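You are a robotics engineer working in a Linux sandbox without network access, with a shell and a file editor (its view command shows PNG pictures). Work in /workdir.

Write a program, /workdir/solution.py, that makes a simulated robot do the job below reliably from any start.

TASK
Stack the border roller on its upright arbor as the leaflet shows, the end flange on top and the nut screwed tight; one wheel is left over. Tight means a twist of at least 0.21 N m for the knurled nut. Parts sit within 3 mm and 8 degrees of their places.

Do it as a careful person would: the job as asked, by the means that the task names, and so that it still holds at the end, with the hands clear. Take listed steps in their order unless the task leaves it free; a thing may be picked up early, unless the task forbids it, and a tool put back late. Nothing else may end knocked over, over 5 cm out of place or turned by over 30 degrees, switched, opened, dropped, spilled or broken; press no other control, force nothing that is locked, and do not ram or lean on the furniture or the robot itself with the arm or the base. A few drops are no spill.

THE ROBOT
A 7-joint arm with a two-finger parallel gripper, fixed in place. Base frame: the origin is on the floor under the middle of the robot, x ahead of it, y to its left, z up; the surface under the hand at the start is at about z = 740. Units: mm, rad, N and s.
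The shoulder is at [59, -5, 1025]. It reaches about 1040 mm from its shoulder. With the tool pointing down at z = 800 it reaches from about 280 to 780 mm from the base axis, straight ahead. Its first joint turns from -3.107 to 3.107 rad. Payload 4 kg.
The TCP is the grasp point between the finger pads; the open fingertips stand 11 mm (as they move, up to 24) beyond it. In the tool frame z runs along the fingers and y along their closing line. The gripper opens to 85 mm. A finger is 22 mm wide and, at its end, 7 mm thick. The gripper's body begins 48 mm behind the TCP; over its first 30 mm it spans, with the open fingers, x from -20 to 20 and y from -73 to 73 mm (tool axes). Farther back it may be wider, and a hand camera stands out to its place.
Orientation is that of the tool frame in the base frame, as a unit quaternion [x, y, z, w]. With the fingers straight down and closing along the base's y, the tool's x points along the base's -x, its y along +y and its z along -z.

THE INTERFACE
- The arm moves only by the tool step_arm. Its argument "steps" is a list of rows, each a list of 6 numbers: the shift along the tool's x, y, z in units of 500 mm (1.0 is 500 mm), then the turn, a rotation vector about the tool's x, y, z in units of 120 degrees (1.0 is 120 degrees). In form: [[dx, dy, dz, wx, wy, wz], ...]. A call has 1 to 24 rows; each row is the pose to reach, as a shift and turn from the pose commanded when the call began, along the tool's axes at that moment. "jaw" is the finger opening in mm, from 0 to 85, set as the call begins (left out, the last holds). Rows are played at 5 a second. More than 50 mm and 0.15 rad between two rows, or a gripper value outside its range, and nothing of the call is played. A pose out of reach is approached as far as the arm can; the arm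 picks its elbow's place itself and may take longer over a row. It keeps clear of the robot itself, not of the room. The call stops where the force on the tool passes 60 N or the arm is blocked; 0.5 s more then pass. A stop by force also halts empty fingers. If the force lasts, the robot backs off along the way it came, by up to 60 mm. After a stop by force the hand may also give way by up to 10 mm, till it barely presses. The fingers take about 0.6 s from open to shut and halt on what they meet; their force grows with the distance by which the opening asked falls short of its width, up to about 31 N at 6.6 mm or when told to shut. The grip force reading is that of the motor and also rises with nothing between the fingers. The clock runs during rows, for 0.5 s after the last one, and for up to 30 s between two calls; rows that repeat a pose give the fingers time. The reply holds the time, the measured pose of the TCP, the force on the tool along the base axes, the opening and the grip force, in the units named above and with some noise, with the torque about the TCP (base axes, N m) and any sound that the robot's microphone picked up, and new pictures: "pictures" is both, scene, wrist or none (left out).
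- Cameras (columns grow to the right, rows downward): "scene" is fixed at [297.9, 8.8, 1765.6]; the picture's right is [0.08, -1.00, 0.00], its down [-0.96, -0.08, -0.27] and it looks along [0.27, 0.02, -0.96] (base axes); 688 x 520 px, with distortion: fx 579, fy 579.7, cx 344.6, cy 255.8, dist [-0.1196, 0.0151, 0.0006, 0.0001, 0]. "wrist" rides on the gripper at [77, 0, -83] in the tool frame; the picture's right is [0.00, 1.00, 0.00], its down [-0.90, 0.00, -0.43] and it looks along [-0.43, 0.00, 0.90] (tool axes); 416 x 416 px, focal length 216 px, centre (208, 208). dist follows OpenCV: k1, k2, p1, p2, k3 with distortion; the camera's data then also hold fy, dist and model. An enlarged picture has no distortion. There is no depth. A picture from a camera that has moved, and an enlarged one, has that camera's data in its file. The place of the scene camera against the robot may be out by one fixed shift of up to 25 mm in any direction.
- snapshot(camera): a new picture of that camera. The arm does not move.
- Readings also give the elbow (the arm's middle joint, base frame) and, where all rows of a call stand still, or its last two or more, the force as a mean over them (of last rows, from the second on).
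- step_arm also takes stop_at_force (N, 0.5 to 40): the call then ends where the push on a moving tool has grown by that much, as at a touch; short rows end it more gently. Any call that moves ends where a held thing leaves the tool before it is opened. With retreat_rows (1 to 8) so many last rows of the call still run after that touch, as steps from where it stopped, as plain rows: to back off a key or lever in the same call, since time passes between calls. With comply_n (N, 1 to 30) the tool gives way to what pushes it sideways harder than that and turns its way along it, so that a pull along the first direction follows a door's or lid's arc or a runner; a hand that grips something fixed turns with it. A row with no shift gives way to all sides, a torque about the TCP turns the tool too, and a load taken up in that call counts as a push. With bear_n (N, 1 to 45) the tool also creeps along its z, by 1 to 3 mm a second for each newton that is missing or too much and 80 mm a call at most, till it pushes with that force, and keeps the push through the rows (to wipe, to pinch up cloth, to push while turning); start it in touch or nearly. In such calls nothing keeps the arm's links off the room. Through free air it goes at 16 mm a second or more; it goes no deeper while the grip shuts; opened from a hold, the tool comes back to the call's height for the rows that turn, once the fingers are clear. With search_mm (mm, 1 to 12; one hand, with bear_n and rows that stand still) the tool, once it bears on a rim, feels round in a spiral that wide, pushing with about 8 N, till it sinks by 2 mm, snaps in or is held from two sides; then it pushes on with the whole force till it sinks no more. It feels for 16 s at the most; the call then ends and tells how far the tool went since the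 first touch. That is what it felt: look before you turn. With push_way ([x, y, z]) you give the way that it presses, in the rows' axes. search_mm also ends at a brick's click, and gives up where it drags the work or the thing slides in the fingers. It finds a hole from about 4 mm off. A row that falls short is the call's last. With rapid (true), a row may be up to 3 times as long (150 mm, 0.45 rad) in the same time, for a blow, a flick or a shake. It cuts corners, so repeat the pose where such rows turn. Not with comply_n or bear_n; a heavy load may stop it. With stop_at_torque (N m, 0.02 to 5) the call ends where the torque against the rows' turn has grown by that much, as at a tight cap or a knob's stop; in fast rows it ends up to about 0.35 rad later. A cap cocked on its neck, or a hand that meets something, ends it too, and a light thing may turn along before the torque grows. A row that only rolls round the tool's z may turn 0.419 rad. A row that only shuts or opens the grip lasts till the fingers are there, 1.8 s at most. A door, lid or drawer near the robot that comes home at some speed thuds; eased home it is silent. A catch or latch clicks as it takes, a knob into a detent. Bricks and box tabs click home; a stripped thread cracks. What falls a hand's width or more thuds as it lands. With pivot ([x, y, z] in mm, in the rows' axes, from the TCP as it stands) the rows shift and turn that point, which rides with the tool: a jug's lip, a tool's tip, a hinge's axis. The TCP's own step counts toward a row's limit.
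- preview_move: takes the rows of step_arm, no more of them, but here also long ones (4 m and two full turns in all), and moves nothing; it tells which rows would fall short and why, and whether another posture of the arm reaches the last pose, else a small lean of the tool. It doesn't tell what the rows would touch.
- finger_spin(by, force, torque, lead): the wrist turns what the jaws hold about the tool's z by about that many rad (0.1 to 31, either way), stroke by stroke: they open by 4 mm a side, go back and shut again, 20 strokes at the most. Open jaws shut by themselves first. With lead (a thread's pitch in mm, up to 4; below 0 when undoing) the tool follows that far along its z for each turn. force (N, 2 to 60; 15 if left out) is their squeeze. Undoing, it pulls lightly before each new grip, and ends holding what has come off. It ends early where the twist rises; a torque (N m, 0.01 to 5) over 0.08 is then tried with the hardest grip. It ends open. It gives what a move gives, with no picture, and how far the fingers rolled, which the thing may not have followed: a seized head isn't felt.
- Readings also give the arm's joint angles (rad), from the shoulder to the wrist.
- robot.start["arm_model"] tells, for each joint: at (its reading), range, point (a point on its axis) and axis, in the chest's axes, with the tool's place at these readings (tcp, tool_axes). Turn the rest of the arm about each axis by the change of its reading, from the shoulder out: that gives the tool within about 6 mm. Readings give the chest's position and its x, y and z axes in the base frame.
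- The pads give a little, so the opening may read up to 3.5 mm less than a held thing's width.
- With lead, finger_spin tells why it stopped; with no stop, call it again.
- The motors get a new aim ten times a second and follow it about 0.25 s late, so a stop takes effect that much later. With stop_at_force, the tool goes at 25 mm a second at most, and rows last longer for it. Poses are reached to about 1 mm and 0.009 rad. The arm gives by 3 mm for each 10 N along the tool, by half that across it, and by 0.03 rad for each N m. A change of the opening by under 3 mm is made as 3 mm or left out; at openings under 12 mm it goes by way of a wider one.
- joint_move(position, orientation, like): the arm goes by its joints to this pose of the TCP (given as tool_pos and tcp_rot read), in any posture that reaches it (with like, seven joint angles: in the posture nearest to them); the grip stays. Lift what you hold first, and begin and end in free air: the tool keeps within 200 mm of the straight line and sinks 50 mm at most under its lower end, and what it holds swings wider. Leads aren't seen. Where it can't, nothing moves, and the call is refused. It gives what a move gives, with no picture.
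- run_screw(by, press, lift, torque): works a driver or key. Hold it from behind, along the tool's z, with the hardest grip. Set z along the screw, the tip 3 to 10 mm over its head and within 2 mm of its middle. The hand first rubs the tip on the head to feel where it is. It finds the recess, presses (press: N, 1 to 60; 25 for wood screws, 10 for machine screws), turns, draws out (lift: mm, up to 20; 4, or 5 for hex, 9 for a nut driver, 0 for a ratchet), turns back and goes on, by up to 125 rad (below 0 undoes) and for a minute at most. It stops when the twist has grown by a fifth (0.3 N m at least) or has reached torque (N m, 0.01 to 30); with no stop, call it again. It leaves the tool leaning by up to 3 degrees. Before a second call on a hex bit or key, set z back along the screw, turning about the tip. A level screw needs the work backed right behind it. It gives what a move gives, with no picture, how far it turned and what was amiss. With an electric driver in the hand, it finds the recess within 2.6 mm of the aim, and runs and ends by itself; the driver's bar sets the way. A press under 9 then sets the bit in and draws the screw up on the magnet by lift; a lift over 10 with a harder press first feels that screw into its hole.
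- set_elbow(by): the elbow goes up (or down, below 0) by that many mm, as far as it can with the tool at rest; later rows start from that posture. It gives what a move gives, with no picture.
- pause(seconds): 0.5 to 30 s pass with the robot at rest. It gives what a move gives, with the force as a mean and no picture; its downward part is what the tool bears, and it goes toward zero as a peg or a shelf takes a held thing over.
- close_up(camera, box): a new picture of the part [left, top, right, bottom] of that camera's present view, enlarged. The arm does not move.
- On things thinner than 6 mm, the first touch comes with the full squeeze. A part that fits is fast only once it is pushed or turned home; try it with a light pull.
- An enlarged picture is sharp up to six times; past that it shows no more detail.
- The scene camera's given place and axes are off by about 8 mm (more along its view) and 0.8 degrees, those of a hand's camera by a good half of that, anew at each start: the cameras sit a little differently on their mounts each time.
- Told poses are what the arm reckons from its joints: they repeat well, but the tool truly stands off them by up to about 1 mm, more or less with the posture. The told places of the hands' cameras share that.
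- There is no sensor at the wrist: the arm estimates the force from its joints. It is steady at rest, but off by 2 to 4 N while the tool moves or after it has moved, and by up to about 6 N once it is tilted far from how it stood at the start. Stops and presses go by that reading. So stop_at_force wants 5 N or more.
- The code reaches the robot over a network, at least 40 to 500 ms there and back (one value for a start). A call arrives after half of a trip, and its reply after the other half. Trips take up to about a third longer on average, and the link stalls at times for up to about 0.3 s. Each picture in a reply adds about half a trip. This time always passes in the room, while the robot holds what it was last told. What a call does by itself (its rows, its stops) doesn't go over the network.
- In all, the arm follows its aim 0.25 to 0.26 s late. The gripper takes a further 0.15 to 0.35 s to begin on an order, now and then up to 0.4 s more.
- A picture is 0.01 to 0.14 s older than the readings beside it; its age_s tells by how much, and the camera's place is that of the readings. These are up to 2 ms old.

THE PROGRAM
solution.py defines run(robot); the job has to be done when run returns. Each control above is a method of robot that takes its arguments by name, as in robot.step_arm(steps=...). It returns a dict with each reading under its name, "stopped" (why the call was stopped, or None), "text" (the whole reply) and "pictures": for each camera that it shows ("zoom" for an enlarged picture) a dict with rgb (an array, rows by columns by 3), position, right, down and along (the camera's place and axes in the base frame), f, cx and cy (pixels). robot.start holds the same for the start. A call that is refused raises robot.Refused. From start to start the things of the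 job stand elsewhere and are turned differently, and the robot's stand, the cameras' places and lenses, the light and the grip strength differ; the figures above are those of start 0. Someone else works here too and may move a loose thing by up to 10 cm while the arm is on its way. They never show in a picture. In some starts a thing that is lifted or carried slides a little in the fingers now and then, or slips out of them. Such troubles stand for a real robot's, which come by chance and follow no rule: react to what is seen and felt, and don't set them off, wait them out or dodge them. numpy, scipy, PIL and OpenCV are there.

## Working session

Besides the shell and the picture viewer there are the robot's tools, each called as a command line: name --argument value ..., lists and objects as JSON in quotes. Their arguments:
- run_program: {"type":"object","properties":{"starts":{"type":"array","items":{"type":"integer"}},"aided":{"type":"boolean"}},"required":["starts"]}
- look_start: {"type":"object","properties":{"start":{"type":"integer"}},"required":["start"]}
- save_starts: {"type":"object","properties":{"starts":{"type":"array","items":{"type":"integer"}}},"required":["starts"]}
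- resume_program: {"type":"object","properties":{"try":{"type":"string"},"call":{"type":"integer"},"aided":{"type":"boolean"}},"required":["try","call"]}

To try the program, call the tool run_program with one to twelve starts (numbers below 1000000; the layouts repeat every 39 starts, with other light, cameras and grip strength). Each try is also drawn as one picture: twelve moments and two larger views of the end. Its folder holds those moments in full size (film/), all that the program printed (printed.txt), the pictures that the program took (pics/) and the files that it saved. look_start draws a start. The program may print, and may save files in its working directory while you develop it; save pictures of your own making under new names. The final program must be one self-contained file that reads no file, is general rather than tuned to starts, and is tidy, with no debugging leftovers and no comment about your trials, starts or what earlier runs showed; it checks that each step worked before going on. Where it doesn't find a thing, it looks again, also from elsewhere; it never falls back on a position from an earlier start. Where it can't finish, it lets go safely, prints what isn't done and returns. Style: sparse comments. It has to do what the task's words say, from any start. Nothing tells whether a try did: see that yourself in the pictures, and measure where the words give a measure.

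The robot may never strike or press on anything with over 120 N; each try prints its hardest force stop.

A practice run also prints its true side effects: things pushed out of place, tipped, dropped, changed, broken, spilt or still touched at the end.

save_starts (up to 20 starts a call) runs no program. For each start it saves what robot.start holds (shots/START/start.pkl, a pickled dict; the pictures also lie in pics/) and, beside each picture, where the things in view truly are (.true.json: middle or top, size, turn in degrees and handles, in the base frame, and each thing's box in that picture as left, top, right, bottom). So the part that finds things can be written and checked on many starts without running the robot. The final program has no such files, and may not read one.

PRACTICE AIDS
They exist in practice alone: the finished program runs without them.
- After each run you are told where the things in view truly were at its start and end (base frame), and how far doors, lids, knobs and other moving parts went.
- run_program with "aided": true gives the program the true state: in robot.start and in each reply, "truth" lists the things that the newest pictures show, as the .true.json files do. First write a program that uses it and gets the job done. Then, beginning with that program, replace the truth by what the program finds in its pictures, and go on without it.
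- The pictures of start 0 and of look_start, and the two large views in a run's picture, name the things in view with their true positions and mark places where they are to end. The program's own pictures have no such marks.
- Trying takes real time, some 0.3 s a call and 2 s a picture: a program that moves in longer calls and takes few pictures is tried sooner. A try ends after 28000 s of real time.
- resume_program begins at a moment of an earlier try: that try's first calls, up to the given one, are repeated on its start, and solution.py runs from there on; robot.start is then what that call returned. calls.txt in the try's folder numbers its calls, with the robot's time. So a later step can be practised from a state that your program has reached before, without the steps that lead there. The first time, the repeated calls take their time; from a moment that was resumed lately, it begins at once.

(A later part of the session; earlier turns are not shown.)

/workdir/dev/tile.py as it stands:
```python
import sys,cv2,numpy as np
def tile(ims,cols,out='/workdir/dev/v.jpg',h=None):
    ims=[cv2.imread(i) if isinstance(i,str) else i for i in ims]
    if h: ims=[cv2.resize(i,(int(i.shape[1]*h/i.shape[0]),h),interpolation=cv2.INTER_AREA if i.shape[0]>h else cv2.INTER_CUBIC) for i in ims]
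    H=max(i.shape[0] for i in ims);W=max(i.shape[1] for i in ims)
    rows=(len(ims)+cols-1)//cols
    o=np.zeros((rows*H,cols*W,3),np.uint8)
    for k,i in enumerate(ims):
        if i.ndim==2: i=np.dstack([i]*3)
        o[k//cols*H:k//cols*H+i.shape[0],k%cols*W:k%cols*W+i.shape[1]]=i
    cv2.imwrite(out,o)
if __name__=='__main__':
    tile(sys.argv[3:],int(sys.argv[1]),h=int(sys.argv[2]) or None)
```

```bash
cd /workdir && cat src/d_parts.py src/d_sheet.py
```

```text
# Redness and yellowness of the paints.
PAINTS = dict(grey=(0, 0), wood=(0.17, 0.34), blue=(-0.25, -0.7), red=(0.85, 0.5), gold=(0.18, 0.92), green=(-0.38, 0.19))
SQUARE_HALF = 8.37

# bands: (inner radius, outer radius, paint) on the top face; circles: its edges; bore: None for a square hole.
Kind = namedtuple("Kind", "name radius height bands circles bore")


def wheel(name, height, paint):
    return Kind(name, 28, height, ((12.5, 17, "wood"), (19.5, 24, paint)), (18.25, 24.95), None)


STRIPE = wheel("stripe wheel", 13, "blue")
ZIGZAG = wheel("zigzag wheel", 22, "red")
DIAMOND = wheel("diamond wheel", 30, "gold")
DOT = wheel("dot wheel", 22, "green")
SPACER = Kind("spacer wheel", 21, 12, ((12, 19, "wood"), (24, 28, "grey")), (20.95,), None)
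FLANGE = Kind("end flange", 24, 10, ((8, 14, "grey"), (14, 21, "grey")), (24.05,), 4.25)
NUT = Kind("knurled nut", 16, 15, ((6, 13, "gold"), (20, 24, "grey")), (15.1,), 4.25)
WHEELS = STRIPE, ZIGZAG, DIAMOND, DOT, SPACER
KINDS = WHEELS + (FLANGE, NUT)


class Part(namedtuple("Part", "kind top rot")):
    """A part with the middle of its top face and its axes."""

    @property
    def yaw(self):
        x, y, _ = self.rot.apply([1, 0, 0])
        return np.arctan2(y, x)

    @property
    def tilt(self):
        return np.arccos(np.clip(self.rot.apply(UP)[2], -1, 1))

    @property
    def bottom(self):
        return self.top - self.rot.apply(UP * self.kind.height)

    def gap(self, point):
        return np.linalg.norm((self.top - point)[:2])

    def moved(self, old, new):
        """The part after riding along from one pose to another."""
        turn = new[1] * old[1].inv()
        return Part(self.kind, new[0] + turn.apply(self.top - old[0]), turn * self.rot)

    def rim(self, margin):
        return self.top + self.rot.apply(circle(12)) * (self.kind.radius + margin)


def forgiving(residuals):
    """Residuals whose squares grow only slowly for outliers."""
    return np.sign(residuals) * np.sqrt(4 * np.log1p(residuals ** 2 / 4))


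def paint_of(tone):
    return np.linalg.norm(tone[..., None, 1:] - np.array(list(PAINTS.values()), np.float32), axis=-1).argmin(-1)


def outline(kind):
    """Points on the top face's edges with normals that lead off the face, and which of them are the hole's."""
    ring = circle(48)
    if kind.bore:
        hole, inward = circle(24) * kind.bore, -circle(24)
    else:
        sides = np.repeat(unit(np.arange(4) * np.pi / 2), 9, 0)
        hole, inward = sides * SQUARE_HALF + np.cross(UP, sides) * np.tile(np.linspace(-6, 6, 9), 4)[:, None], -sides
    points = np.vstack([ring * radius for radius in kind.circles] + [hole])
    normals = np.vstack([ring] * len(kind.circles) + [inward])
    return points, normals, np.arange(len(points)) >= len(points) - len(hole)


def first_edges(view, tone, points, normals, reach, step):
    """Along each normal: the first clear change of colour, and how strong it is."""
    along = np.arange(-np.ceil(reach / step) - 2, np.ceil(reach / step) + 3) * step
    values = view.sample(points[:, None] + along[:, None] * normals[:, None], tone)
    change = np.nan_to_num(np.linalg.norm(values[:, 4:] - values[:, :-4], axis=-1))
    crest = (change == ndimage.maximum_filter1d(change, 3, axis=1)) & (change >= 0.4 * change.max(1, keepdims=True))
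    best = crest.argmax(1)
    strength = change[np.arange(len(best)), best]
    near = np.abs(np.arange(change.shape[1]) - best[:, None]) <= 2
    weight = np.clip(change - 0.6 * strength[:, None], 0, None) * near + 1e-9
    return points + (weight @ along[2:-2] / weight.sum(1))[:, None] * normals, strength


def rough_face(view, tone, part, span, step):
    """The part shifted by up to span, and turned, to where its edges stand out best."""
    points, normals, hole = outline(part.kind)

    def score(tops, rot, which):
        where, across = tops[:, None] + rot.apply(points[which]), rot.apply(normals[which]) * step
        change = np.linalg.norm(view.sample(where + across, tone) - view.sample(where - across, tone), axis=-1)
        return np.tanh(np.nan_to_num(change) / 0.3).mean(1)

    offsets = [np.arange(-(reach // size), reach // size + 1) * size for reach, size in zip(span, (step, step, 3 * step))]
    tops = part.top + np.stack(np.meshgrid(*offsets), -1).reshape(-1, 3)
    top = tops[score(tops, part.rot, ~hole | bool(part.kind.bore)).argmax()]
    if part.kind.bore:
        return part._replace(top=top)
    rots = [part.rot * spin(turn) for turn in np.radians(np.arange(-45, 45, 5))]
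    return Part(part.kind, top, max(rots, key=lambda rot: score(top[None], rot, hole)[0]))


def fit_face(view, part, span, sway):
    """The part fitted to its edges, or None; span is the search in x, y, z, and sway how far it may tip."""
    pixel = max(view.mm_per_pixel(part.top), 0.25)
    sigma = 0.7 * pixel / view.mm_per_pixel(part.top)
    tone = cv2.GaussianBlur(tones(view.rgb, view.white), (0, 0), sigma) * np.float32([1, 1.5, 1.5])
    points, normals, hole = outline(part.kind)
    start = rough_face(view, tone, part, span, max(1.0, pixel))
    spread = np.r_[50, 50, max(span[2], 0.02), sway, sway, 1e-3 if part.kind.bore else 1]
    grain = 0.06 + pixel / 4

    def placed(x):
        return Part(part.kind, start.top + x[:3], Rot.from_rotvec(x[3:]) * start.rot)

    def misfit(x):
        _, top, rot = placed(x)
        normal = rot.apply(UP)
        met = view.origin + rays * ((top - view.origin) @ normal / (rays @ normal))[:, None]
        return ((rot.inv().apply(met - top) - points) * normals).sum(1)

    x = np.zeros(6)
    for reach in (2.2, 1.4, 0.8):
        _, top, rot = placed(x)
        edges, strength = first_edges(view, tone, top + rot.apply(points), rot.apply(normals), reach + pixel, pixel / 2)
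        rays, weight = edges - view.origin, np.clip(strength / 0.15, 0, 1)
        x = least_squares(lambda x: np.r_[forgiving(weight * misfit(x) / grain), x / spread], x, x_scale="jac").x
    agree = (np.abs(misfit(x)) < 0.15 + 2 * grain) & (weight > 0.3)
    part = placed(x)
    shares = [np.mean(paint_of(tones(view.sample(part.rim((inner + outer) / 2 - part.kind.radius)), view.white))
                      == list(PAINTS).index(paint)) for inner, outer, paint in part.kind.bands if outer < part.kind.radius]
    view.debug = agree[hole].mean(), agree[~hole].mean(), min(shares), edges, misfit(x), agree, part
    return part if agree[~hole].mean() > 0.45 and min(shares) > 0.45 else None


def find_parts(view):
    """The parts that lie flat on the table in this view."""
    step, tone = 2.0, tones(view.rgb, view.white)
    paint = paint_of(tone)
    height = view.origin[2] - TABLE
    middle = view.origin - view.axes[:, 2] * height / view.axes[2, 2]
    half = height * min(1.3, 1.6 * max(view.rgb.shape) / 2 / view.focal[0])
    radii = np.hypot(*np.meshgrid(*[np.arange(-15, 16) * step] * 2))

    def mean_between(image, inner, outer):
        band = ((radii >= inner) & (radii <= outer)).astype(np.float32)
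        return cv2.filter2D(image, -1, band / band.sum())

    found = []
    for kind in KINDS:
        points = ground(middle - half, middle + half, step, TABLE + kind.height)
        layers = [tone[..., 0]] + [paint == list(PAINTS).index(name) for _, _, name in kind.bands]
        layers = view.sample(points, np.float32(np.dstack(layers)))
        whole = mean_between(np.float32(np.isnan(layers[..., 0])), 0, 29) < 1e-3
        light, *painted = np.moveaxis(np.nan_to_num(layers), -1, 0)
        face = mean_between(light, *kind.bands[0][:2])
        hole = face - mean_between(light, 0, 2.5 if kind.bore else 6)
        shares = [mean_between(layer, *band[:2]) for layer, band in zip(painted, kind.bands)]
        score = whole * np.prod(shares, 0) * np.tanh(hole / 0.4)
        if kind is FLANGE:  # as grey as the table, but even, and with a shadow around it
            spread = mean_between(light ** 2, 8, 21) - mean_between(light, 8, 21) ** 2
            shadow = mean_between(light, 16, 21) - mean_between(light, 25, 29)
            score *= (spread < 0.06 ** 2) * (face > -0.6) * np.clip(shadow / 0.05 - 1, 0, 1)
        found += [(score[ij], Part(kind, points[ij], spin(0))) for ij in peaks(score, 21, 0.45)]
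    return [(score, rough_face(view, tone, part, (0, 0, 0), 1.5)) for score, part in distinct(found)]


def distinct(found):
    """Of scored parts that overlap, the best."""
    kept = []
    for score, part in sorted(found, key=lambda item: -item[0]):
        if all(part.gap(other.top) > 30 for _, other in kept):
            kept.append((score, part))
    return kept


class Leaflet:
    """The leaflet, by the middle of its lower edge and the way that it leans."""
    LEAN, HALF_WIDTH, HEIGHT, DEPTH = np.radians(30), 212, 268, 200
    STEPS = np.array([(u, v) for v in (239, 149, 57) for u in (-150, -50, 50, 150)], float)

    def __init__(self, x, y, yaw):
        self.foot, self.yaw = np.array([x, y, TABLE]), yaw

    def on_sheet(self, uv):
        rising = unit(self.yaw) * np.sin(self.LEAN) + UP * np.cos(self.LEAN)
        return self.foot + uv[..., :1] * unit(self.yaw - np.pi / 2) + uv[..., 1:] * rising

    def distance(self, points):
        behind, aside, high = spin(-self.yaw).apply(points - self.foot).T
        before = high * np.sin(self.LEAN) - behind * np.cos(self.LEAN)
        return np.max([before, np.abs(aside) - self.HALF_WIDTH, high - self.HEIGHT, behind - self.DEPTH], 0)

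    @classmethod
    def find(cls, view, arbor):
        """Match the grid of drawings and the green panel; None if they are not in view."""
        tone = tones(view.rgb, view.white)
        ink = np.clip((np.hypot(tone[..., 1], tone[..., 2]) - tone[..., 0] - 0.3) / 0.3, 0, 1)
        marks = cv2.GaussianBlur(np.float32(np.dstack([ink, plate_paint(tone), ink])), (0, 0), 1.5)
        drawn = (cls.STEPS[:8, None] + [[-14, 0], [0, 4], [0, -4], [14, 0]]).reshape(-1, 2)
        paper = (cls.STEPS[:11, None] + [[-34, 0], [34, 0]]).reshape(-1, 2)
        panel = np.array([151, 51]) + np.array([[-36, 0], [36, 0], [-27, 9], [27, 9], [-27, -9], [27, -9], [0, 25], [0, -25]])

        def score(feet, yaw):
            seen = [np.nan_to_num(view.sample(at(feet, 0)[:, None] + cls(0, 0, yaw).on_sheet(uv), marks))
                    for uv in (drawn, paper, panel)]
            return (2 * seen[0][..., 0].mean(1) - 2 * seen[1][..., 0].mean(1) + seen[2][..., 1].mean(1)) / 3

        best = np.r_[arbor.foot[:2] + 250 * unit(arbor.yaw)[:2], arbor.yaw]
        for span, step, turn in ((240, 10, 0.1), (15, 2, 0.02)):
            feet = ground(best[:2] - span, best[:2] + span, step, 0).reshape(-1, 3)
            yaws = best[2] + np.arange(-7, 8) * turn
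            scores = np.array([score(feet, yaw) for yaw in yaws])
            which, where = np.unravel_index(scores.argmax(), scores.shape)
            best = np.r_[feet[where, :2], yaws[which]]
        view.debug = scores.max()
        return cls(*best) if scores.max() > 0.55 else None

    def cell(self, step):
        return self.on_sheet(self.STEPS[step] + [[-45, -30], [45, -30], [45, 30], [-45, 30]])

    def read(self, view, step):
        """The wheel that this step adds: the one drawn in full colour in the middle of its cell."""
        patch = ground((-22, -12), (23, 13), 1.0, 0).reshape(-1, 3)[:, :2]
        blank = ground((-1, -15), (2, 16), 2.0, 0).reshape(-1, 3)[:, :2] * [36, 1]
        paper = np.median(view.sample(self.on_sheet(self.STEPS[step] + blank)), 0)
        paint = paint_of(tones(view.sample(self.on_sheet(self.STEPS[step] + patch)), paper))
        share = dict(zip(PAINTS, np.bincount(paint, minlength=len(PAINTS)) / len(paint)))
        view.debug = share
        kind = max((STRIPE, ZIGZAG, DIAMOND, DOT), key=lambda kind: share[kind.bands[1][2]])
        if share[kind.bands[1][2]] > 0.1:
            return kind
        return SPACER if share["wood"] > 0.2 else None
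```

```bash
cd /workdir && cat src/e_arm.py src/f_bench.py
```

```text
WRIST_BACK = 309.0


def lean(azimuth, tilt):
    """The tool with its camera towards azimuth and its fingers leaning that way by tilt."""
    return spin(azimuth) * Rot.from_euler("y", -tilt) * Rot.from_euler("x", np.pi)


def finger_tip(opening):
    """How far the fingertips stand beyond the TCP."""
    return np.sqrt(57.15 ** 2 - (opening / 2 - 6) ** 2) - 33


@lru_cache
def hand_shape(opening):
    """Points all over the hand, in the tool frame."""
    half, tip = opening / 2, finger_tip(opening)
    boxes = [((-11, half, tip - 7), (11, half + 7, tip)), ((-11, half, tip - 36), (11, half + 14, tip - 7)),
             ((-18, half - 5, tip - 70), (18, half + 32, tip - 36)), ((-20, 0, -100), (20, 75, -48)),
             ((-53, 0, -124), (-30, 17, -87)), ((64, 0, -120), (100, 22, -85)), ((33, 0, -168), (78, 46, -140))]
    points = []
    for low, high in boxes:
        edges = [np.linspace(a, b, int((b - a) // 9) + 2) for a, b in zip(low, high)]
        points.append(np.stack(np.meshgrid(*edges), -1).reshape(-1, 3))
    points += [circle(16) * (40 if z > -200 else 50) + UP * z for z in range(-105, -360, -18)]
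    return np.vstack(points + [side * [1, -1, 1] for side in points[:len(boxes)]])


class Kinematics:
    UNEASE = np.array([0, 0, 1, 0, 0.15, 0, 0.1])

    def __init__(self, start):
        model = start["arm_model"]
        chest, origin = np.array(start["chest axes"]).T, np.array(start["chest position"])
        self.rest = np.array(model["at"])
        self.low, self.high = (np.array(model["range"]) + [0.08, -0.08]).T
        self.points = np.array(model["point"]) @ chest.T + origin
        self.axes = np.array(model["axis"]) @ chest.T
        self.axes /= np.linalg.norm(self.axes, axis=1, keepdims=True)
        self.tcp = chest @ model["tcp"] + origin
        self.tool = Rot.from_matrix(chest @ np.array(model["tool_axes"]).T).as_matrix()

    def forward(self, joints):
        """The TCP, the tool's axes, and each joint's point and axis."""
        turns = Rot.from_rotvec(self.axes * (joints - self.rest)[:, None]).as_matrix()
        rot, shift, points, axes = np.eye(3), np.zeros(3), [], []
        for point, axis, turn in zip(self.points, self.axes, turns):
            points.append(rot @ point + shift)
            axes.append(rot @ axis)
            shift = shift + rot @ (point - turn @ point)
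            rot = rot @ turn
        return rot @ self.tcp + shift, rot @ self.tool, np.array(points), np.array(axes)

    def solve(self, position, rot, joints):
        goal = rot.as_matrix()
        for step in range(70):
            tcp, tool, points, axes = self.forward(joints)
            error = np.r_[(position - tcp) / 300, Rot.from_matrix(goal @ tool.T).as_rotvec()]
            if step > 35 and np.abs(error).max() < 1e-3:
                return joints
            jac = np.vstack([np.cross(axes, tcp - points).T / 300, axes.T])
            inverse = jac.T @ np.linalg.inv(jac @ jac.T + 1e-3 * np.eye(6))
            ease = -0.6 * self.UNEASE * joints * (step < 35)
            change = inverse @ (error - jac @ ease) + ease
            joints = np.clip(joints + change / max(1, np.abs(change).max() / 0.4), self.low, self.high)
        return None

    def postures(self, position, rot):
        """Elbow-up postures for this pose, the easiest first."""
        wrist = position - rot.apply([0, 0, WRIST_BACK]) - self.points[1]
        if not 265 < np.linalg.norm(wrist) < 724:
            return []
        heading = np.arctan2(wrist[1], wrist[0])
        seeds = ([0, 1, 0], [0, -1, 0], [1.5, 1, -1.5], [-1.5, 1, 1.5])
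        found = [self.solve(position, rot, np.array([heading, 0.6, 0, 1.5, *seed])) for seed in seeds]
        return sorted((q for q in found if q is not None and abs(q[2]) < 1), key=lambda q: self.UNEASE @ q ** 2)

    def straight_way(self, joints, start, end):
        """Postures along the straight line between two poses, or None."""
        turn = (start[1].inv() * end[1]).as_rotvec()
        count = int(max(np.linalg.norm(end[0] - start[0]) / 35, np.linalg.norm(turn) / 0.12)) + 2
        way = []
        for share in np.linspace(0, 1, count):
            joints = self.solve(start[0] + share * (end[0] - start[0]), start[1] * Rot.from_rotvec(share * turn), joints)
            if joints is None:
                return None
            way.append(joints)
        return way

    def joint_way(self, start, end):
        """Postures along the way that joint_move takes, or None if the tool would sag or stray too far."""
        way = np.linspace(start, end, int(np.abs(end - start).max() / 0.06) + 2)
        track = np.array([self.forward(joints)[0] for joints in way])
        stray = np.linalg.norm(track - np.linspace(track[0], track[-1], len(way)), axis=1).max()
        return way if track[:, 2].min() > min(track[0, 2], track[-1, 2]) - 42 and stray < 185 else None


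class Arm:
    """The robot's controls, with poses in the base frame."""

    def __init__(self, robot):
        self.robot = robot
        self.kinematics = Kinematics(robot.start)
        self.mount, self.white = np.zeros(6), None
        self.take(robot.start)
        self.aim = self.pose

    def take(self, reply):
        self.reply = reply
        self.pose = np.array(reply["tool_pos"], float), Rot.from_quat(reply["tcp_rot"])
        self.joints = np.array(reply["joint angles"], float)
        self.chain = self.kinematics.forward(self.joints)[2:]
        self.force = np.array(reply["contact_force"], float)
        self.width = reply["width"]
        self.stopped = reply["stopped"]

    def move(self, position, rot=None, stride=40.0, **options):
        """Go straight there; False if something stopped the arm."""
        rot = self.aim[1] if rot is None else rot
        while True:
            here, axes = self.aim
            shift, turn = axes.inv().apply(position - here), (axes.inv() * rot).as_rotvec()
            count = int(np.ceil(max(np.linalg.norm(shift) / stride, np.linalg.norm(turn) / 0.12, 1)))
            parts = np.arange(1, min(count, 24) + 1) / count
            rows = np.outer(parts, np.r_[shift / 500, turn / np.radians(120)])
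            self.take(self.robot.step_arm(steps=rows.tolist(), **options))
            self.aim = here + axes.apply(shift * parts[-1]), axes * Rot.from_rotvec(turn * parts[-1])
            astray = np.linalg.norm(self.aim[0] - self.pose[0]) > 10
            if self.stopped or astray or (self.aim[1].inv() * self.pose[1]).magnitude() > 0.08:
                self.aim = self.pose
                return False
            if count <= 24:
                return True

    def grip(self, opening):
        self.take(self.robot.step_arm(steps=[[0.0] * 6], jaw=float(opening)))

    def feel_down(self):
        """Press down and feel round till the held part sinks."""
        way = self.aim[1].inv().apply(-UP).tolist()
        self.take(self.robot.step_arm(steps=[[0.0] * 6] * 2, bear_n=8, search_mm=4, push_way=way))
        self.aim = self.pose

    def screw(self, angle, torque):
        """Spin what the fingers hold; True if the twist rose to this torque."""
        self.take(self.robot.finger_spin(by=angle, force=15, torque=torque, lead=np.sign(angle) * PITCH))
        self.aim = self.pose
        return "twist" in (self.stopped or "")

    def swing(self, position, rot, joints):
        """Go there by the joints; False if that is refused or stopped."""
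        try:
            self.take(self.robot.joint_move(position=position.tolist(), orientation=rot.as_quat().tolist(),
                                            like=joints.tolist()))
        except self.robot.Refused:
            return False
        self.aim = self.pose if self.stopped else (position, rot)
        return not self.stopped

    def picture(self, box=None):
        if box is None:
            picture = self.robot.snapshot(camera="wrist")["pictures"]["wrist"]
        else:
            picture = self.robot.close_up(camera="wrist", box=box)["pictures"]["zoom"]
        return View(picture, self.mount, self.chain, self.white)

    def close_up(self, points):
        """An enlarged wrist picture that holds these points."""
        wrist = self.robot.start["pictures"]["wrist"]
        position, rot = self.pose
        axes = (rot * CAMERA_AXES).as_matrix()
        told = dict(wrist, position=position + rot.apply(CAMERA_AT), **dict(zip(("right", "down", "along"), axes.T)))
        pixels = View(told, self.mount, white=1).project(np.reshape(points, (-1, 3)))
        size = np.array(wrist["rgb"].shape[1::-1])
        half = np.clip(np.ptp(pixels, axis=0).max() / 2, size.min() / 12, size.min() / 2)
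        middle = np.clip((pixels.min(0) + pixels.max(0)) / 2, half, size - half)
        return self.picture([int(round(v)) for v in np.r_[middle - half, middle + half]])



LEANING = np.radians(50)  # lets a wheel go all the way down with the hand beside the arbor
SPARE = 16.0
Grip = namedtuple("Grip", "cost part azimuth tilt")


def grip_pose(part, azimuth, tilt):
    """The tool's pose that has the pads across the part's middle and their lowest corners just off its base."""
    rot = lean(azimuth, tilt)
    corner = part.bottom + unit(azimuth) * (12 * tilt / LEANING - 11) + UP * (4 if part.kind is NUT else 2)
    return corner - rot.apply([-11, 0, finger_tip(2 * part.kind.radius)]), rot


class Bench:
    """What stands on the table, and which grips and ways stay clear of it."""

    def __init__(self, kinematics):
        self.kinematics = kinematics
        self.arbor = self.leaflet = self.area = None
        self.parts = []
        self.stack_top = COLLAR_TOP

    def clearance(self, points, but=None):
        """How far these points stay from everything that stands on the table."""
        if self.leaflet is None:
            return points[:, 2].min() - TABLE - Leaflet.HEIGHT
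        local = spin(-self.arbor.yaw).apply(points - self.arbor.foot)
        out, high = np.hypot(local[:, 0], local[:, 1]), local[:, 2]
        gaps = [self.leaflet.distance(points), np.maximum((np.abs(local[:, :2]) - PLATE_HALF).max(1), high - 16)]
        columns = (33, COLLAR_TOP), (29, self.stack_top), (BAR_RADIUS, BAR_TOP), (4, STUD_TOP)
        gaps += [np.maximum(out - radius, high - top) for radius, top in columns]
        gaps += [np.maximum(np.linalg.norm((points - part.top)[:, :2], axis=1) - part.kind.radius, points[:, 2] - part.top[2])
                 for part in self.parts if part is not but]
        return np.min(gaps)

    def way_clearance(self, way, opening):
        """The least clearance of hand and forearm in these postures."""
        gaps = []
        for joints in way:
            tcp, tool, points, _ = self.kinematics.forward(joints)
            forearm = np.linspace(points[3], points[5], 8)[:, None] + 50 * np.vstack([circle(6), -UP])
            body = np.vstack([hand_shape(opening)[::3] @ tool.T + tcp, forearm.reshape(-1, 3)])
            gaps.append(min(self.clearance(body), body[:, 2].min() - TABLE))
        return min(gaps)

    def plan_grip(self, part, tilt):
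        """The best grip on this part with this tilt, or None."""
        heading, grips = np.arctan2(part.top[1], part.top[0]), []
        for turn in np.radians(np.arange(-150, 151, 6)):
            position, rot = grip_pose(part, heading + turn, tilt)
            hand = np.vstack([hand_shape(2 * part.kind.radius + spare) for spare in (0, SPARE)])
            room = self.clearance(position + rot.apply(hand), but=part)
            wrist = np.linalg.norm((position - rot.apply([0, 0, WRIST_BACK]) - self.kinematics.points[1])[:2])
            skew = 0 if part.kind.bore else wrap(heading + turn - part.yaw, np.pi / 2)
            if room > 4 and wrist > 275:
                cost = max(12 - room, 0) / 3 + 0.6 * abs(turn) + 1.5 * skew ** 2 + max(350 - wrist, 0) / 60
                grips.append(Grip(cost, part, heading + turn, tilt))
        for grip in sorted(grips, key=lambda grip: grip.cost):
            position, rot = grip_pose(*grip[1:])
            if all(self.kinematics.postures(position + UP * rise, rot) for rise in (0, 200)):
                return grip
        return None

    def free_place(self, part, tilt, then):
        """A grip with this tilt for setting the part down where it can be taken with the other tilt."""
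        spots = ground(self.area.min_bound, self.area.max_bound, 20, TABLE + part.kind.height).reshape(-1, 3)
        spots = spots[self.area.find_simplex(spots[:, :2]) >= 0]
        room = np.array([self.clearance(at(spot, TABLE)[None]) for spot in spots])
        cost = np.abs(np.linalg.norm(spots[:, :2], axis=1) - 620) + 3 * np.clip(110 - room, 0, None)
        for spot in spots[np.argsort(cost + 0.2 * np.linalg.norm(spots - part.top, axis=1))[:12]]:
            there = Part(part.kind, spot, spin(0))
            grip = self.clearance(at(spot, TABLE)[None]) > part.kind.radius + 15 and self.plan_grip(there, tilt)
            if grip and self.plan_grip(there, then):
                return grip
        return None

    def on_table(self, view, part):
        """False for what only seems to lie there: drawings, and parts on the arbor."""
        sight = np.linspace(part.top, view.origin, 120)
        high, out = sight[:, 2] - TABLE, np.linalg.norm((sight - self.arbor.foot)[:, :2], axis=1)
        return self.leaflet.distance(sight).min() > 0 and not np.any((out < 14) & (high < STUD_TOP + 15))
```

```bash
cd /workdir && cat src/g_job.py
```

```text
SNUG, TIGHT = 0.25, 0.35
OVER_STUD = TABLE + STUD_TOP + 45


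class Job:
    def __init__(self, robot):
        self.robot = robot
        self.arm = Arm(robot)
        self.bench = Bench(self.arm.kinematics)
        self.to_do = ["the wheels", FLANGE.name, NUT.name]
        self.held = None  # the part in the hand, with the tool's pose at which it was last seen

    def travel(self, position, rot, margin=30):
        """Go there, as high up as the way needs: straight with a part in hand, else by the joints."""
        manners = (True, False) if self.held else (False, True)
        return any(self.travel_by(straight, position, rot, margin) for straight in manners)

    def travel_by(self, straight, position, rot, margin):
        arm, kinematics = self.arm, self.arm.kinematics
        here, axes = arm.aim
        for level in min(here[2], position[2]) + np.arange(0, 400, 40):
            leave, arrive = at(here, max(here[2], level)), at(position, max(position[2], level))
            start = kinematics.solve(leave, axes, arm.joints) if leave[2] > here[2] else arm.joints
            if start is None:
                continue
            if straight:
                ways = [kinematics.straight_way(start, (leave, axes), (arrive, rot))]
            else:
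                ways = (kinematics.joint_way(start, end) for end in kinematics.postures(arrive, rot))
            for way in ways:
                if way is None or self.bench.way_clearance(way, round(arm.width)) < margin:
                    continue
                if leave[2] > here[2] and not self.go(leave):
                    return False
                there = self.go(arrive, rot) if straight else arm.swing(arrive, rot, way[-1])
                self.check_hold()
                return there and (arrive[2] == position[2] or self.go(position))
        return False

    def go(self, position, rot=None, **options):
        done = self.arm.move(position, rot, **options)
        self.check_hold()
        return done

    def check_hold(self):
        if self.held and self.arm.width < self.held[0].kind.radius:
            raise Lost

    def look_from(self, camera, azimuth, tilt):
        rot = lean(azimuth, np.radians(tilt))
        return self.travel(camera - rot.apply(CAMERA_AT), rot)

    def find_arbor(self):
        arm = self.arm
        guesses = [plate[1:3] for plate in find_plates(View(self.robot.start["pictures"]["scene"]))]
        for x, y in guesses + list(600 * unit([0, -0.6, 0.6, -1.2, 1.2])[:, :2]):
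            heading = np.arctan2(y, x)
            if not self.look_from(at((x, y), TABLE + 460) - 50 * unit(heading), heading, 15):
                continue
            view = arm.picture()
            for _, *plate in find_plates(view):
                arbor = Arbor(*plate)
                if arbor.sight(arm.close_up(arbor.foot + circle(12) * 85), [0, 1, 2, 3], WASHER_RADIUS, 16) >= 3:
                    arbor.fit()
                    self.bench.arbor, arm.white = arbor, view.white
                    return
        raise Trouble("the arbor was not found")

    def read_leaflet(self):
        """The wheels from the bottom up."""
        arm, arbor = self.arm, self.bench.arbor
        for aside, turn in ((0, 0), (80, -0.1), (-80, 0.1), (0, 0.5), (0, -0.5)):
            if not self.look_from(arbor.foot + spin(arbor.yaw).apply([-40, aside, 460]), arbor.yaw + turn, 58):
                continue
            leaflet = Leaflet.find(arm.picture(), arbor)
            if leaflet:
                order = [leaflet.read(arm.close_up(leaflet.cell(step)), step) for step in range(1, 8)]
                if all(order) and sum(kind.height for kind in order) == BAR_TOP - COLLAR_TOP:
                    self.bench.leaflet = leaflet
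                    return order
        raise Trouble("the leaflet could not be read")

    def gauge_arbor(self):
        """Sight the arbor from all round, which also tells how the camera sits on the hand."""
        arm, arbor = self.arm, self.bench.arbor
        views = [(-90, 0), (90, 0), (0, 0), (-45, 50), (45, 50), (0, 50), (-20, 30), (20, 30), (-60, 25), (60, 25)]
        studs = 0
        for count, (azimuth, tilt) in enumerate(np.radians(views), 1):
            if not self.travel(arbor.foot + UP * 245, lean(arbor.yaw + azimuth, tilt), margin=20):
                continue
            arbor.sight(arm.close_up(arbor.foot + circle(12) * 85), [0, 1, 2, 3], WASHER_RADIUS, 16 if count < 4 else 6)
            arbor.fit()
            arm.mount = arbor.mount
            stud = arm.close_up(arbor.foot + UP * STUD_TOP + circle(4) * 25)
            waiting = stud if count < 3 else None
            studs += 0 if waiting else arbor.sight(stud, [4], STUD_RADIUS, 3)
            arbor.fit()
            arm.mount = arbor.mount
            if count >= 6 and studs >= 2 and np.median(np.abs(arbor.misfits())) < 0.25:
                return
        raise Trouble("the arbor could not be measured")

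    def parts_in(self, view):
        return [(score, part) for score, part in find_parts(view) if self.bench.on_table(view, part)]

    def survey(self, wanted):
        """Find the loose parts anew, from as many places as it takes to see the wanted ones."""
        arm, bench, found = self.arm, self.bench, []
        arm.grip(85)
        stations = [(-160, -250), (-160, 250), (-110, 0), (30, 280), (30, -280), (-150, -520), (-150, 520), (60, 0), (-260, 0)]
        for count, (ahead, aside) in enumerate(stations, 1):
            camera = bench.arbor.foot + spin(bench.arbor.yaw).apply([ahead, aside, 460])
            if self.look_from(camera, (np.arctan2(camera[1], camera[0]) + bench.arbor.yaw) / 2, 15):
                for box in ([0, 0, 250, 250], [166, 0, 416, 250], [120, 170, 296, 346]):
                    found += self.parts_in(arm.picture(box))
            bench.parts = [part for _, part in distinct(found)]
            kinds = [part.kind for part in bench.parts]
            if count >= 3 and all(kinds.count(kind) >= wanted.count(kind) for kind in wanted):
                break
        if bench.area is None:
            bench.area = Delaunay(np.array([part.top for part in bench.parts] + list(bench.arbor.foot + circle(4) * 130))[:, :2])

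    def glance(self, part):
        """Bring the parts in view up to date; this one's new self, or None if it has gone."""
        seen = [new for _, new in self.parts_in(self.arm.picture())]
        kept = [old for old in self.bench.parts if old is not part and all(old.gap(new.top) > 30 for new in seen)]
        self.bench.parts = kept + seen
        return next((new for new in seen if new.kind is part.kind and new.gap(part.top) < 8), None)

    def measure(self, part, span, sway):
        return fit_face(self.arm.close_up(part.rim(span[0] + 8)), part, span, sway)

    def grasp(self, grip):
        """Take the part; False, with the hand back up, if it is not where it was."""
        arm, bench = self.arm, self.bench
        _, part, azimuth, tilt = grip
        width = 2 * part.kind.radius
        position, rot = grip_pose(part, azimuth, tilt)
        hover = position + UP * 130
        arm.grip(width + SPARE)
        if not self.travel(hover, rot, margin=min(30, bench.clearance(hover + rot.apply(hand_shape(width + SPARE))) - 2)):
            bench.parts = []
            return False
        part = self.glance(part)
        if part is None:
            return False
        seen = part
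        for rise, options in ((40, {}), (0, dict(stride=5, stop_at_force=8))):
            position, _ = grip_pose(seen, azimuth, tilt)
            room = bench.clearance(position + rot.apply(hand_shape(width + SPARE)), but=part)
            seen = room > 2 and self.go(position + UP * rise, rot, **options) and self.measure(seen, (6, 6, 0), 0.01)
            if not seen:
                self.go(at(arm.aim[0], hover[2]))
                self.glance(part)
                return False
        miss = (grip_pose(seen, azimuth, tilt)[0] - arm.pose[0]) * [1, 1, 0]
        if np.linalg.norm(miss) > 1.2:
            self.go(arm.aim[0] + miss)
        arm.grip(0)
        if abs(arm.width - width) > 5:
            arm.grip(width + SPARE)
            self.go(at(arm.aim[0], hover[2]))
            self.glance(part)
            return False
        bench.parts = [other for other in bench.parts if other is not part]
        self.held = seen, arm.pose
        self.go(arm.aim[0] + UP * 60)
        return True

    def in_hand(self):
        """The held part as it is seen now."""
        guess = self.held[0].moved(self.held[1], self.arm.pose)
        sway = 0.005 if guess.kind is NUT else 0.15
        part = self.measure(guess, (8, 8, 6), sway) or self.measure(guess, (20, 20, 16), 3 * sway)
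        if part is None:
            raise Lost
        self.held = part, self.arm.pose
        return part

    def pose_for(self, part, bottom, yaw):
        """The tool's pose that has the held part level, with this bottom and yaw."""
        turn = spin(yaw) * part.rot.inv()
        return bottom + turn.apply(self.arm.pose[0] - part.bottom), turn * self.arm.pose[1]

    def pose_on_arbor(self, part, height):
        arbor = self.bench.arbor
        x, y, _ = self.arm.pose[1].apply([0, 1, 0])
        facing = arbor.yaw - (np.arctan2(y, x) + np.pi / 2)
        turn = facing if part.kind.bore else facing + wrap(arbor.yaw - part.yaw - facing, np.pi / 2)
        return self.pose_for(part, arbor.as_told(arbor.foot + UP * height, self.arm.chain), part.yaw + turn)

    def let_go(self):
        kind = self.held[0].kind
        self.held = None
        self.arm.grip(2 * kind.radius + SPARE)

    def set_down(self, tilt, then):
        """Put the held part on the table where it can be taken with the other tilt."""
        part = self.in_hand()
        grip = self.bench.free_place(part, tilt, then)
        if grip is None:
            raise Trouble(f"there is no free place for the {part.kind.name}")
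        position, rot = grip_pose(*grip[1:])
        if not self.travel(position + UP * 80, rot, margin=40):
            raise Trouble("the free place is out of reach")
        part = self.in_hand()
        position, rot = self.pose_for(part, grip.part.bottom, part.yaw)
        self.go(position + UP * 12, rot)
        self.go(position - UP, stride=2, stop_at_force=8)
        part = self.held[0].moved(self.held[1], self.arm.pose)
        self.let_go()
        self.bench.parts.append(Part(part.kind, at(part.top, TABLE + part.kind.height), spin(part.yaw)))
        self.go(self.arm.aim[0] + UP * 80)

    def fetch(self, kind, tilt):
        """Lift a part of this kind with this tilt of the tool; one that can't be taken so is moved first."""
        bench = self.bench
        for _ in range(8):
            parts = [part for part in bench.parts if part.kind is kind]
            for option in dict.fromkeys((tilt, 0.0, LEANING / 2, LEANING)):
                grips = [grip for grip in (bench.plan_grip(part, option) for part in parts) if grip]
                if grips:
                    break
            if not grips:
                self.survey([kind])
            elif self.grasp(min(grips, key=lambda grip: grip.cost)):
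                if option == tilt:
                    return
                self.set_down(option, tilt)
        raise Trouble(f"no {kind.name} could be picked up")

    def line_up(self, height, tolerance):
        """Bring the held part onto the arbor's axis at this height."""
        for _ in range(4):
            part = self.in_hand()
            position, rot = self.pose_on_arbor(part, height)
            shift, turn = position - self.arm.pose[0], (rot * self.arm.pose[1].inv()).as_rotvec()
            off = part.gap(self.bench.arbor.marks(self.arm.chain)[4])
            if off < tolerance and abs(shift[2]) < 2.5 and np.linalg.norm(turn) < 0.035:
                break
            if abs(shift[2]) < 2.5:
                position, rot = self.arm.aim[0] + shift, Rot.from_rotvec(turn) * self.arm.aim[1]
            self.go(position, rot, stride=15, stop_at_force=12)
        return part

    def thread(self, kind):
        """Lower the held part over the arbor onto the stack; True if it got there."""
        arm, seat = self.arm, THREAD_TOP if kind is NUT else self.bench.stack_top
        mouth = STUD_TOP if kind.bore else BAR_TOP
        if not self.travel(*self.pose_on_arbor(self.in_hand(), STUD_TOP + 45), margin=40):
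            raise Trouble("the arbor is out of reach")
        part = self.line_up(STUD_TOP + 5, 0.5 if kind.bore else 1.0)
        for force in (10, 12, 14, 17, 20, 24):
            for goal, stride in ((mouth + 3, 5), (mouth - 10, 1.5), (seat + 3, 5), (seat - 1, 1.5)):
                drop = self.held[0].moved(self.held[1], arm.pose).bottom[2] - TABLE - max(goal, seat - 1)
                if drop > 1 and not self.go(arm.aim[0] - UP * drop, stride=stride, stop_at_force=force):
                    break
            part = self.in_hand()
            if kind.bore and part.bottom[2] - TABLE > mouth - 4:
                arm.feel_down()
                self.check_hold()
                part = self.in_hand()
            height = part.bottom[2] - TABLE
            if height < seat + (4 if kind is NUT else 2.5):
                return True
            if height > mouth - 8:
                self.go(arm.aim[0] + UP * 6)
                self.line_up(height + 6, 0.4)
        return False

    def seated(self, kind):
        """Whether a part of this kind lies on top of the stack, as seen from here."""
        arbor = self.bench.arbor
        top = arbor.as_told(arbor.foot + UP * (self.bench.stack_top + kind.height), self.arm.chain)
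        part = self.measure(Part(kind, top, spin(arbor.yaw)), (2, 2, 7), 0.05)
        return part is not None and abs(part.top[2] - top[2]) < 3 and part.tilt < 0.1

    def stack(self, kind):
        for _ in range(5):
            try:
                self.fetch(kind, LEANING)
                if not self.thread(kind):
                    raise Trouble(f"the {kind.name} does not go down the arbor")
                self.let_go()
                done = self.seated(kind)
                self.go(at(self.arm.aim[0], OVER_STUD + 20))
                if done:
                    self.bench.stack_top += kind.height
                    return
                raise Trouble("not seated")
            except Lost:
                raise Trouble("lost")
        raise Trouble(f"the {kind.name} could not be stacked")

    def screw_nut(self):
        arm = self.arm
        self.fetch(NUT, 0.0)
        if not self.thread(NUT):
            raise Trouble("nut not on")
        self.held = None
        for _ in range(6):
            if arm.screw(12, SNUG):
                break
            self.seated(NUT)
        arm.screw(1.5, TIGHT)
        print("nut", self.seated(NUT), arm.screw(1.5, SNUG), arm.reply["fingers rolled"])
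        self.go(at(arm.aim[0], OVER_STUD + 60))

    def work(self):
        self.find_arbor()
        order = self.read_leaflet()
        self.gauge_arbor()
        self.survey(order + [FLANGE, NUT])
        for kind in order + [FLANGE]:
            self.stack(kind)
        self.screw_nut()


def run(robot):
    job = Job(robot)
    try:
        job.work()
    except Trouble as trouble:
        print("Not done:", trouble)
```

```bash
cd /workdir && cat dev/z_debug.py dev/sm.py dev/lg.py; cat dev/z_lenient.py; ls runs | tail -20; ls
```

```text
import pickle, traceback, time
np.set_printoptions(suppress=True, linewidth=200, precision=2)
LOG = []; OUT = open('trace.txt', 'w'); JOB = []
def say(*a):
    print(*a, file=OUT); OUT.flush()
def keep(tag, view, *extra):
    d = {k: v for k, v in view.__dict__.items() if k != 'debug'}; d['rgb'] = cv2.imencode('.png', view.rgb.astype('u1'))[1]
    LOG.append((tag, d, extra)); return len(LOG) - 1
def P(p): return None if p is None else f"{p.kind.name[:6]} {p.top} yaw {np.degrees(p.yaw):.1f} tilt {np.degrees(p.tilt):.1f}"
_take = Arm.take
def take(self, reply):
    _take(self, reply)
    say(f"  t={reply['time']:.1f} {self.pose[0]} w={self.width} F={self.force} q={self.joints} {self.stopped or ''}", *[f'{k}={v}' for k, v in reply.items() if k not in ('stopped','text','time','tool_pos','tcp_rot','contact_force','torque','width','finger_force','joint angles','elbow','pictures','truth','_tool','chest position','chest axes','arm_model','mean force',"joints allow a turn about the tool's z of")])
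Arm.take = take
_fit = fit_face
def fit_face(view, part, span, sway):
    r = _fit(view, part, span, sway)
    i = keep('fit', view, (part.kind.name, part.top, part.rot), span, sway)
    q = view.debug[6]
    say(f"  fit#{i}", 'OK' if r else 'FAIL', P(q), 'moved', q.top - part.top, np.array(view.debug[:3]))
    return r
_find = find_parts
def find_parts(view):
    r = _find(view); i = keep('find', view)
    say(f"  find#{i}", [(p.kind.name[:3], round(float(s), 2), *p.top[:2].round().astype(int).tolist()) for s, p in r]); return r
_read = Leaflet.read
def read(self, view, step):
    r = _read(self, view, step); i = keep('read', view, self.foot, self.yaw, step)
    say(f"  read#{i}", step, r and r.name, np.array(list(view.debug.values()))); return r
Leaflet.read = read
_lf = Leaflet.find.__func__
def lf(cls, view, arbor):
    r = _lf(cls, view, arbor); i = keep('leaflet', view, arbor.foot, arbor.yaw); say(f"  leaflet#{i}", view.debug, r and (r.foot, np.degrees(r.yaw))); return r
Leaflet.find = classmethod(lf)
_sight = Arbor.sight
def sight(self, view, which, radius, span):
    r = _sight(self, view, which, radius, span); i = keep('sight', view, self.foot, self.yaw, which); say(f"  sight#{i}", which, r); return r
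Arbor.sight = sight
def traced(name):
    f = getattr(Job, name)
    def g(self, *a, **k):
        show = [x.name if isinstance(x, Kind) else f"grip cost {x.cost:.2f} az {np.degrees(x.azimuth):.0f} tilt {np.degrees(x.tilt):.0f} {P(x.part)}" if isinstance(x, Grip) else x if isinstance(x, (int, float)) else '' for x in a]
        say('>', name, *show)
        r = f(self, *a, **k)
        if name == 'gauge_arbor':
            b = self.bench.arbor; say('  arbor', b.foot, np.degrees(b.yaw), b.mount, np.degrees(b.offsets), np.abs(b.misfits()).mean())
        if name == 'survey': say('  parts', [P(p) for p in self.bench.parts])
        if r is False: say('<', name, r)
        return r
    setattr(Job, name, g)
for n, f in list(vars(Job).items()):
    if callable(f) and n not in ('__init__', 'go', 'check_hold', 'measure', 'parts_in', 'pose_for', 'pose_on_arbor', 'in_hand', 'look_from', 'work', 'travel'): traced(n)
_init = Job.__init__
def init(self, robot):
    JOB.append(self); _init(self, robot)
Job.__init__ = init
_run = run
def run(robot):
    try:
        _run(robot)
        if 'EXTRA' in globals(): EXTRA(robot, JOB[0])
    except Exception:
        print(traceback.format_exc()[-900:]); say(traceback.format_exc())
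    pickle.dump(LOG, open('log.pkl', 'wb'))
_swing = Arm.swing
def swing(self, position, rot, joints):
    r = _swing(self, position, rot, joints)
    if not r:
        path = np.array([self.kinematics.forward(q)[0] for q in np.linspace(self.joints, joints, 9)])
        say('  REFUSED', position, self.joints, joints, path[:, 2])
    return r
Arm.swing = swing
import sys,re,glob
for d in sorted(glob.glob(f'/workdir/runs/{sys.argv[1]}_start*')):
    T=open(d+'/trace.txt').read().split('\n'); print('==',d.split('/')[-1]); cur=''
    n=0
    for l in T:
        if l.startswith('> stack') or l.startswith('> screw'): cur=l[2:]
        m=re.search(r'moved \[([^\]]*)\]',l)
        big=m and max(abs(float(x)) for x in m.group(1).split())>3.5
        stop=l.startswith('  t=') and re.search(r'\] (\S*[a-z].*)$',l.split('q=')[1]) and 'rolled' not in l
        if 'FAIL' in l or 'REFUSED' in l or big or stop or l.startswith(('< grasp','< thread','< seated','> set_down','Traceback')) or (l.startswith('> survey') and cur):
            n+=1
            if n<=int(sys.argv[2]) : print('  ',cur[6:12],re.sub(r'q=\[[^\]]*\]','',l)[:170])
from lib import *
KN={k.name:k for k in KINDS}
def log(run):
    L=pickle.load(open(f'/workdir/runs/{run}/log.pkl','rb')); return L
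def view(e):
    v=View.__new__(View); v.__dict__.update(e[1]); v.rgb=cv2.imdecode(v.rgb,1).astype('f4'); return v
def part(e):
    n,t,r=e[2][0]; return Part(KN[n],t,r)
def draw(v,size=416):
    im=bgr(v.rgb); k=2; im=cv2.resize(im,None,fx=k,fy=k,interpolation=cv2.INTER_CUBIC)
    if hasattr(v,'debug'):
        _,_,_,edges,mis,agree,p=v.debug
        pts,_,_=outline(p.kind)
        for q in v.project(p.top+p.rot.apply(pts)): cv2.circle(im,tuple(((q+.5)*k).astype(int).tolist()),1,(255,255,255),-1)
        for q,a in zip(v.project(edges),agree): cv2.circle(im,tuple(((q+.5)*k).astype(int).tolist()),2,(0,255,0) if a else (255,0,255),-1)
    return im
def refit(e):
    v=view(e); r=fit_face(v,part(e),*e[2][1:]); return v,r
def show(run,idx,cols=4,h=500,out='/workdir/dev/v.jpg'):
    L=log(run); ims=[]
    for i in idx:
        e=L[i]
        v=refit(e)[0] if e[0]=='fit' else view(e)
        im=draw(v); cv2.putText(im,f'{i} {e[0]}',(5,30),0,1,(0,255,255),2); ims.append(im)
    tile(ims,cols,h=h,out=out)
if __name__=='__main__':
    show(sys.argv[1],[int(x) for x in sys.argv[2:]])
_fit2 = fit_face
def fit_face(view, part, span, sway):
    return _fit2(view, part, span, sway) or view.debug[6]
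009_start25
009_start28
009_start5
009_start9
010_start0
011_start0
012_start0
013_start0
014_start0
015_start0
016_start0
017_start0
018_start1
018_start2
018_start3
018_start4
018_start5
018_start6
018_start7
018_start8
build.sh
dev
pics
runs
shots
solution.py
src
start0
```

```bash
cd /workdir && python dev/sm.py 018 8 | cut -c1-190 | head -70
```

```text
== 018_start1
   spacer   fit#53 OK spacer [600.46  48.49 831.19] yaw 1.7 tilt 19.7 moved [-0.98 -1.1   4.86] [0.53 0.56 0.58]
   spacer   fit#54 OK spacer [593.33  46.62 826.26] yaw -66.9 tilt 37.1 moved [-7.21 -1.97 -3.81] [0.17 0.54 0.75]
   nut > set_down 0.4363323129985824 0.0
   nut   fit#112 FAIL knurle [601.69  50.9  932.66] yaw -0.1 tilt 0.3 moved [0.69 1.06 3.01] [1.   1.   0.42]
   nut < seated False
== 018_start2
   zigzag   t=133.4 [712.  294.4 823.2] w=0.0 F=[3.2 1.6 1.3]  stopped in row 2: the held thing left the tool; the commanded pose is now the measured one stopped in row 2=the held 
== 018_start3
   spacer   fit#53 OK spacer [598.79   0.48 832.34] yaw 0.8 tilt 17.5 moved [-0.68  1.03  5.03] [0.33 0.65 0.67]
== 018_start4
   zigzag   t=132.2 [704.5  65.6 978.4] w=1.5 F=[ 2.3 -0.3  1. ]  stopped in row 5: the held thing left the tool; the commanded pose is now the measured one heard=thud stopped in r
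== 018_start5
   spacer   fit#51 OK spacer [598.88 -52.22 831.32] yaw 90.7 tilt 19.7 moved [-0.34 -1.41  3.93] [0.5  0.54 0.67]
== 018_start6
   stripe   t=122.8 [693.2 -46.8 807.8] w=55.7 F=[2.7 1.6 0.3]  stopped in row 24: the force on the tool changed by as much as was asked; the commanded pose now lies on the row's l
   spacer   t=194.2 [692.7 -52.2 911.4] w=41.5 F=[ 0.  0. -2.]  stopped in row 4: the force on the tool changed by as much as was asked; the commanded pose now lies on the row's li
== 018_start7
   zigzag   fit#41 OK zigzag [648.69  99.69 989.77] yaw -2.8 tilt 1.1 moved [ 0.17 -0.25 -6.2 ] [0.89 1.   1.  ]
== 018_start8
   stripe   t=116.9 [592.6 197.3 862. ] w=55.7 F=[1.  0.  2.8]  stopped in row 13: the force on the tool changed by as much as was asked; the commanded pose now lies on the row's l
   spacer   t=197.1 [590.6 198.6 915.1] w=42.1 F=[ 0.7 -2.2  3.4]  stopped in row 4: the force on the tool changed by as much as was asked; the commanded pose now lies on the row's
   spacer   t=198.7 [590.7 198.8 915.2] w=42.1 F=[ 0.3 -1.4  2.6]  stopped in row 3: the force on the tool changed by as much as was asked; the commanded pose now lies on the row's
   spacer   fit#53 OK spacer [599.28 199.14 833.34] yaw 91.7 tilt 21.4 moved [ 0.69 -0.92  6.63] [0.58 0.58 0.67]
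   spacer   fit#55 OK spacer [599.29 199.23 839.1 ] yaw 89.6 tilt 26.5 moved [-0.12 -0.47  7.54] [0.25 0.6  0.67]
   spacer   fit#56 OK spacer [598.31 199.45 848.21] yaw 86.0 tilt 30.6 moved [-0.77  0.05  9.77] [0.28 0.58 0.67]
   spacer < thread False
```

```bash
cd /workdir/dev && grep -n "stack spacer" -A60 ../runs/018_start3/trace.txt | sed 's/q=\[[^]]*\]//' | cut -c1-170 | head -70
```

```text
131:> stack spacer wheel
132-> fetch spacer wheel 0.8726646259971648
133-> grasp grip cost 0.31 az 4 tilt 50 spacer [ 645.73 -237.89  752.  ] yaw 15.0 tilt 0.0
134-  t=175.3 [592.4  -1.1 994.8] w=58.4 F=[-1.7  0.  -0.5]  
135-> travel_by False   30
136-  t=179.8 [ 637.3 -238.6  894.7] w=58.4 F=[-2.9  2.3  0.9]  
137-> glance 
138-  find#46 [('spa', 0.99, 646, -237)]
139-  t=182.2 [ 636.7 -238.1  804.5] w=58.4 F=[-1.5 -0.2 -0.1]  
140-  fit#47 OK spacer [ 647.28 -237.57  752.  ] yaw 15.8 tilt 0.7 moved [ 1.33 -0.33  0.  ] [1. 1. 1.]
141-  t=185.4 [ 638.9 -237.7  765. ] w=58.4 F=[-1.7 -0.6  1.3]  
142-  fit#48 OK spacer [ 647.36 -237.53  752.01] yaw 15.8 tilt 1.2 moved [0.07 0.04 0.01] [0.97 1.   1.  ]
143-  t=188.1 [ 638.8 -237.8  765.3] w=42.0 F=[-2.1 -0.6  3.9]  
144-  t=189.3 [ 638.1 -237.7  824.7] w=42.0 F=[-1.3  0.3 -1.8]  
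145-> thread spacer wheel
146-  fit#49 OK spacer [ 647.04 -237.7   811.28] yaw 16.2 tilt 0.7 moved [ 0.41 -0.23 -0.11] [0.97 0.9  1.  ]
147-> travel_by True   40
148-  t=192.0 [ 638.2 -238.1  984.9] w=42.0 F=[-2.1  0.2 -2.7]  
149-  t=194.8 [590.4   1.8 999.5] w=41.6 F=[-0.9 -2.1  0.7]  
150-> line_up 194.3 1.0
151-  fit#50 OK spacer [599.92  -1.32 985.38] yaw -3.4 tilt 1.1 moved [ 1.03 -0.41 -0.67] [0.92 0.79 1.  ]
152-  t=197.9 [589.    2.  960.6] w=41.6 F=[-0.6 -0.8  0.4]  
153-  fit#51 OK spacer [598.77  -0.17 947.23] yaw -0.4 tilt 0.7 moved [0.09 0.17 0.79] [0.92 0.73 1.  ]
154-  t=200.6 [590.    1.3 932.8] w=41.6 F=[-1.1 -1.6  1.7]  
155-  t=203.2 [589.9   1.2 919.4] w=41.6 F=[-1.6 -2.   1.4]  
156-  t=207.3 [589.9   1.2 843.3] w=41.6 F=[-1.9  0.   3.2]  
157-  t=208.8 [589.9   1.4 840.5] w=41.6 F=[-1.1 -1.   4.1]  
158-  fit#52 OK spacer [599.25  -0.14 827.48] yaw 1.0 tilt 9.1 moved [-0.46  0.6   0.32] [0.33 0.56 0.58]
159-> let_go
160-  t=210.8 [590.    1.5 839.3] w=58.4 F=[-0.5 -0.5  1.6]  
161-> seated spacer wheel
162-  fit#53 OK spacer [598.79   0.48 832.34] yaw 0.8 tilt 17.5 moved [-0.68  1.03  5.03] [0.33 0.65 0.67]
163-  t=213.0 [589.1   1.3 994.5] w=58.4 F=[-1.8 -0.3  0.9]  
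```

```bash
cd /workdir/dev && python lg.py 018_start3 48 50 51 52 53 44 45 && cat lib.py
```

```text
import glob,sys,pickle,json
sys.path.insert(0,'/workdir/dev')
from tile import tile
for f in sorted(glob.glob('/workdir/src/[a-y]_*.py')): exec(compile(open(f).read(),f,'exec'))
np.set_printoptions(suppress=True,linewidth=200,precision=2)
def start(s): return pickle.load(open(f'/workdir/shots/{s}/start.pkl','rb'))
def bgr(x): return np.ascontiguousarray(np.nan_to_num(x)[...,::-1].clip(0,255).astype('u1'))
def load(path):
    L=pickle.load(open(path,'rb')); out={}
    for k,vs in L.items():
        if k=='truth': out[k]=vs; continue
        out[k]=[]
        for d,pose in vs:
            v=View.__new__(View); v.__dict__.update(d); v.rgb=v.rgb.astype('f4'); v.pose=pose; v.white=table_colour(v.rgb); out[k].append(v)
    return out
import re
def session(s):
    "calibrated views of the collecting run"
    L=load(f'/workdir/runs/009_start{s}/log.pkl'); K=Kinematics(start(s))
    Q=[np.array(re.findall(r'\[([^\]]*)\]',l)[1].split(),float) for l in open(f'/workdir/runs/009_start{s}/printed.txt') if '[' in l][2:]
    for v,q in zip(L['plate'],Q): v.chain=K.forward(q)[2:]
    for v,q in zip(L['stud'],Q[1:]): v.chain=K.forward(q)[2:]
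    a=Arbor(*find_plates(L['plate'][0])[0][1:])
    for v in L['plate']: a.sight(v,[0,1,2,3],WASHER_RADIUS,16); a.fit()
    for v in L['stud']: a.sight(v,[4],STUD_RADIUS,3)
    a.fit()
    for k in ('survey','full','leaflet'):
        for v in L[k]: v.set_mount(a.mount)
    T=json.load(open(f'/workdir/shots/{s}/pics/000_scene.true.json'))['things']
    T+=[t for t in L['truth'] if not any(t['centre']==u['centre'] for u in T)]
    L['truth']=T
    return L,a
```

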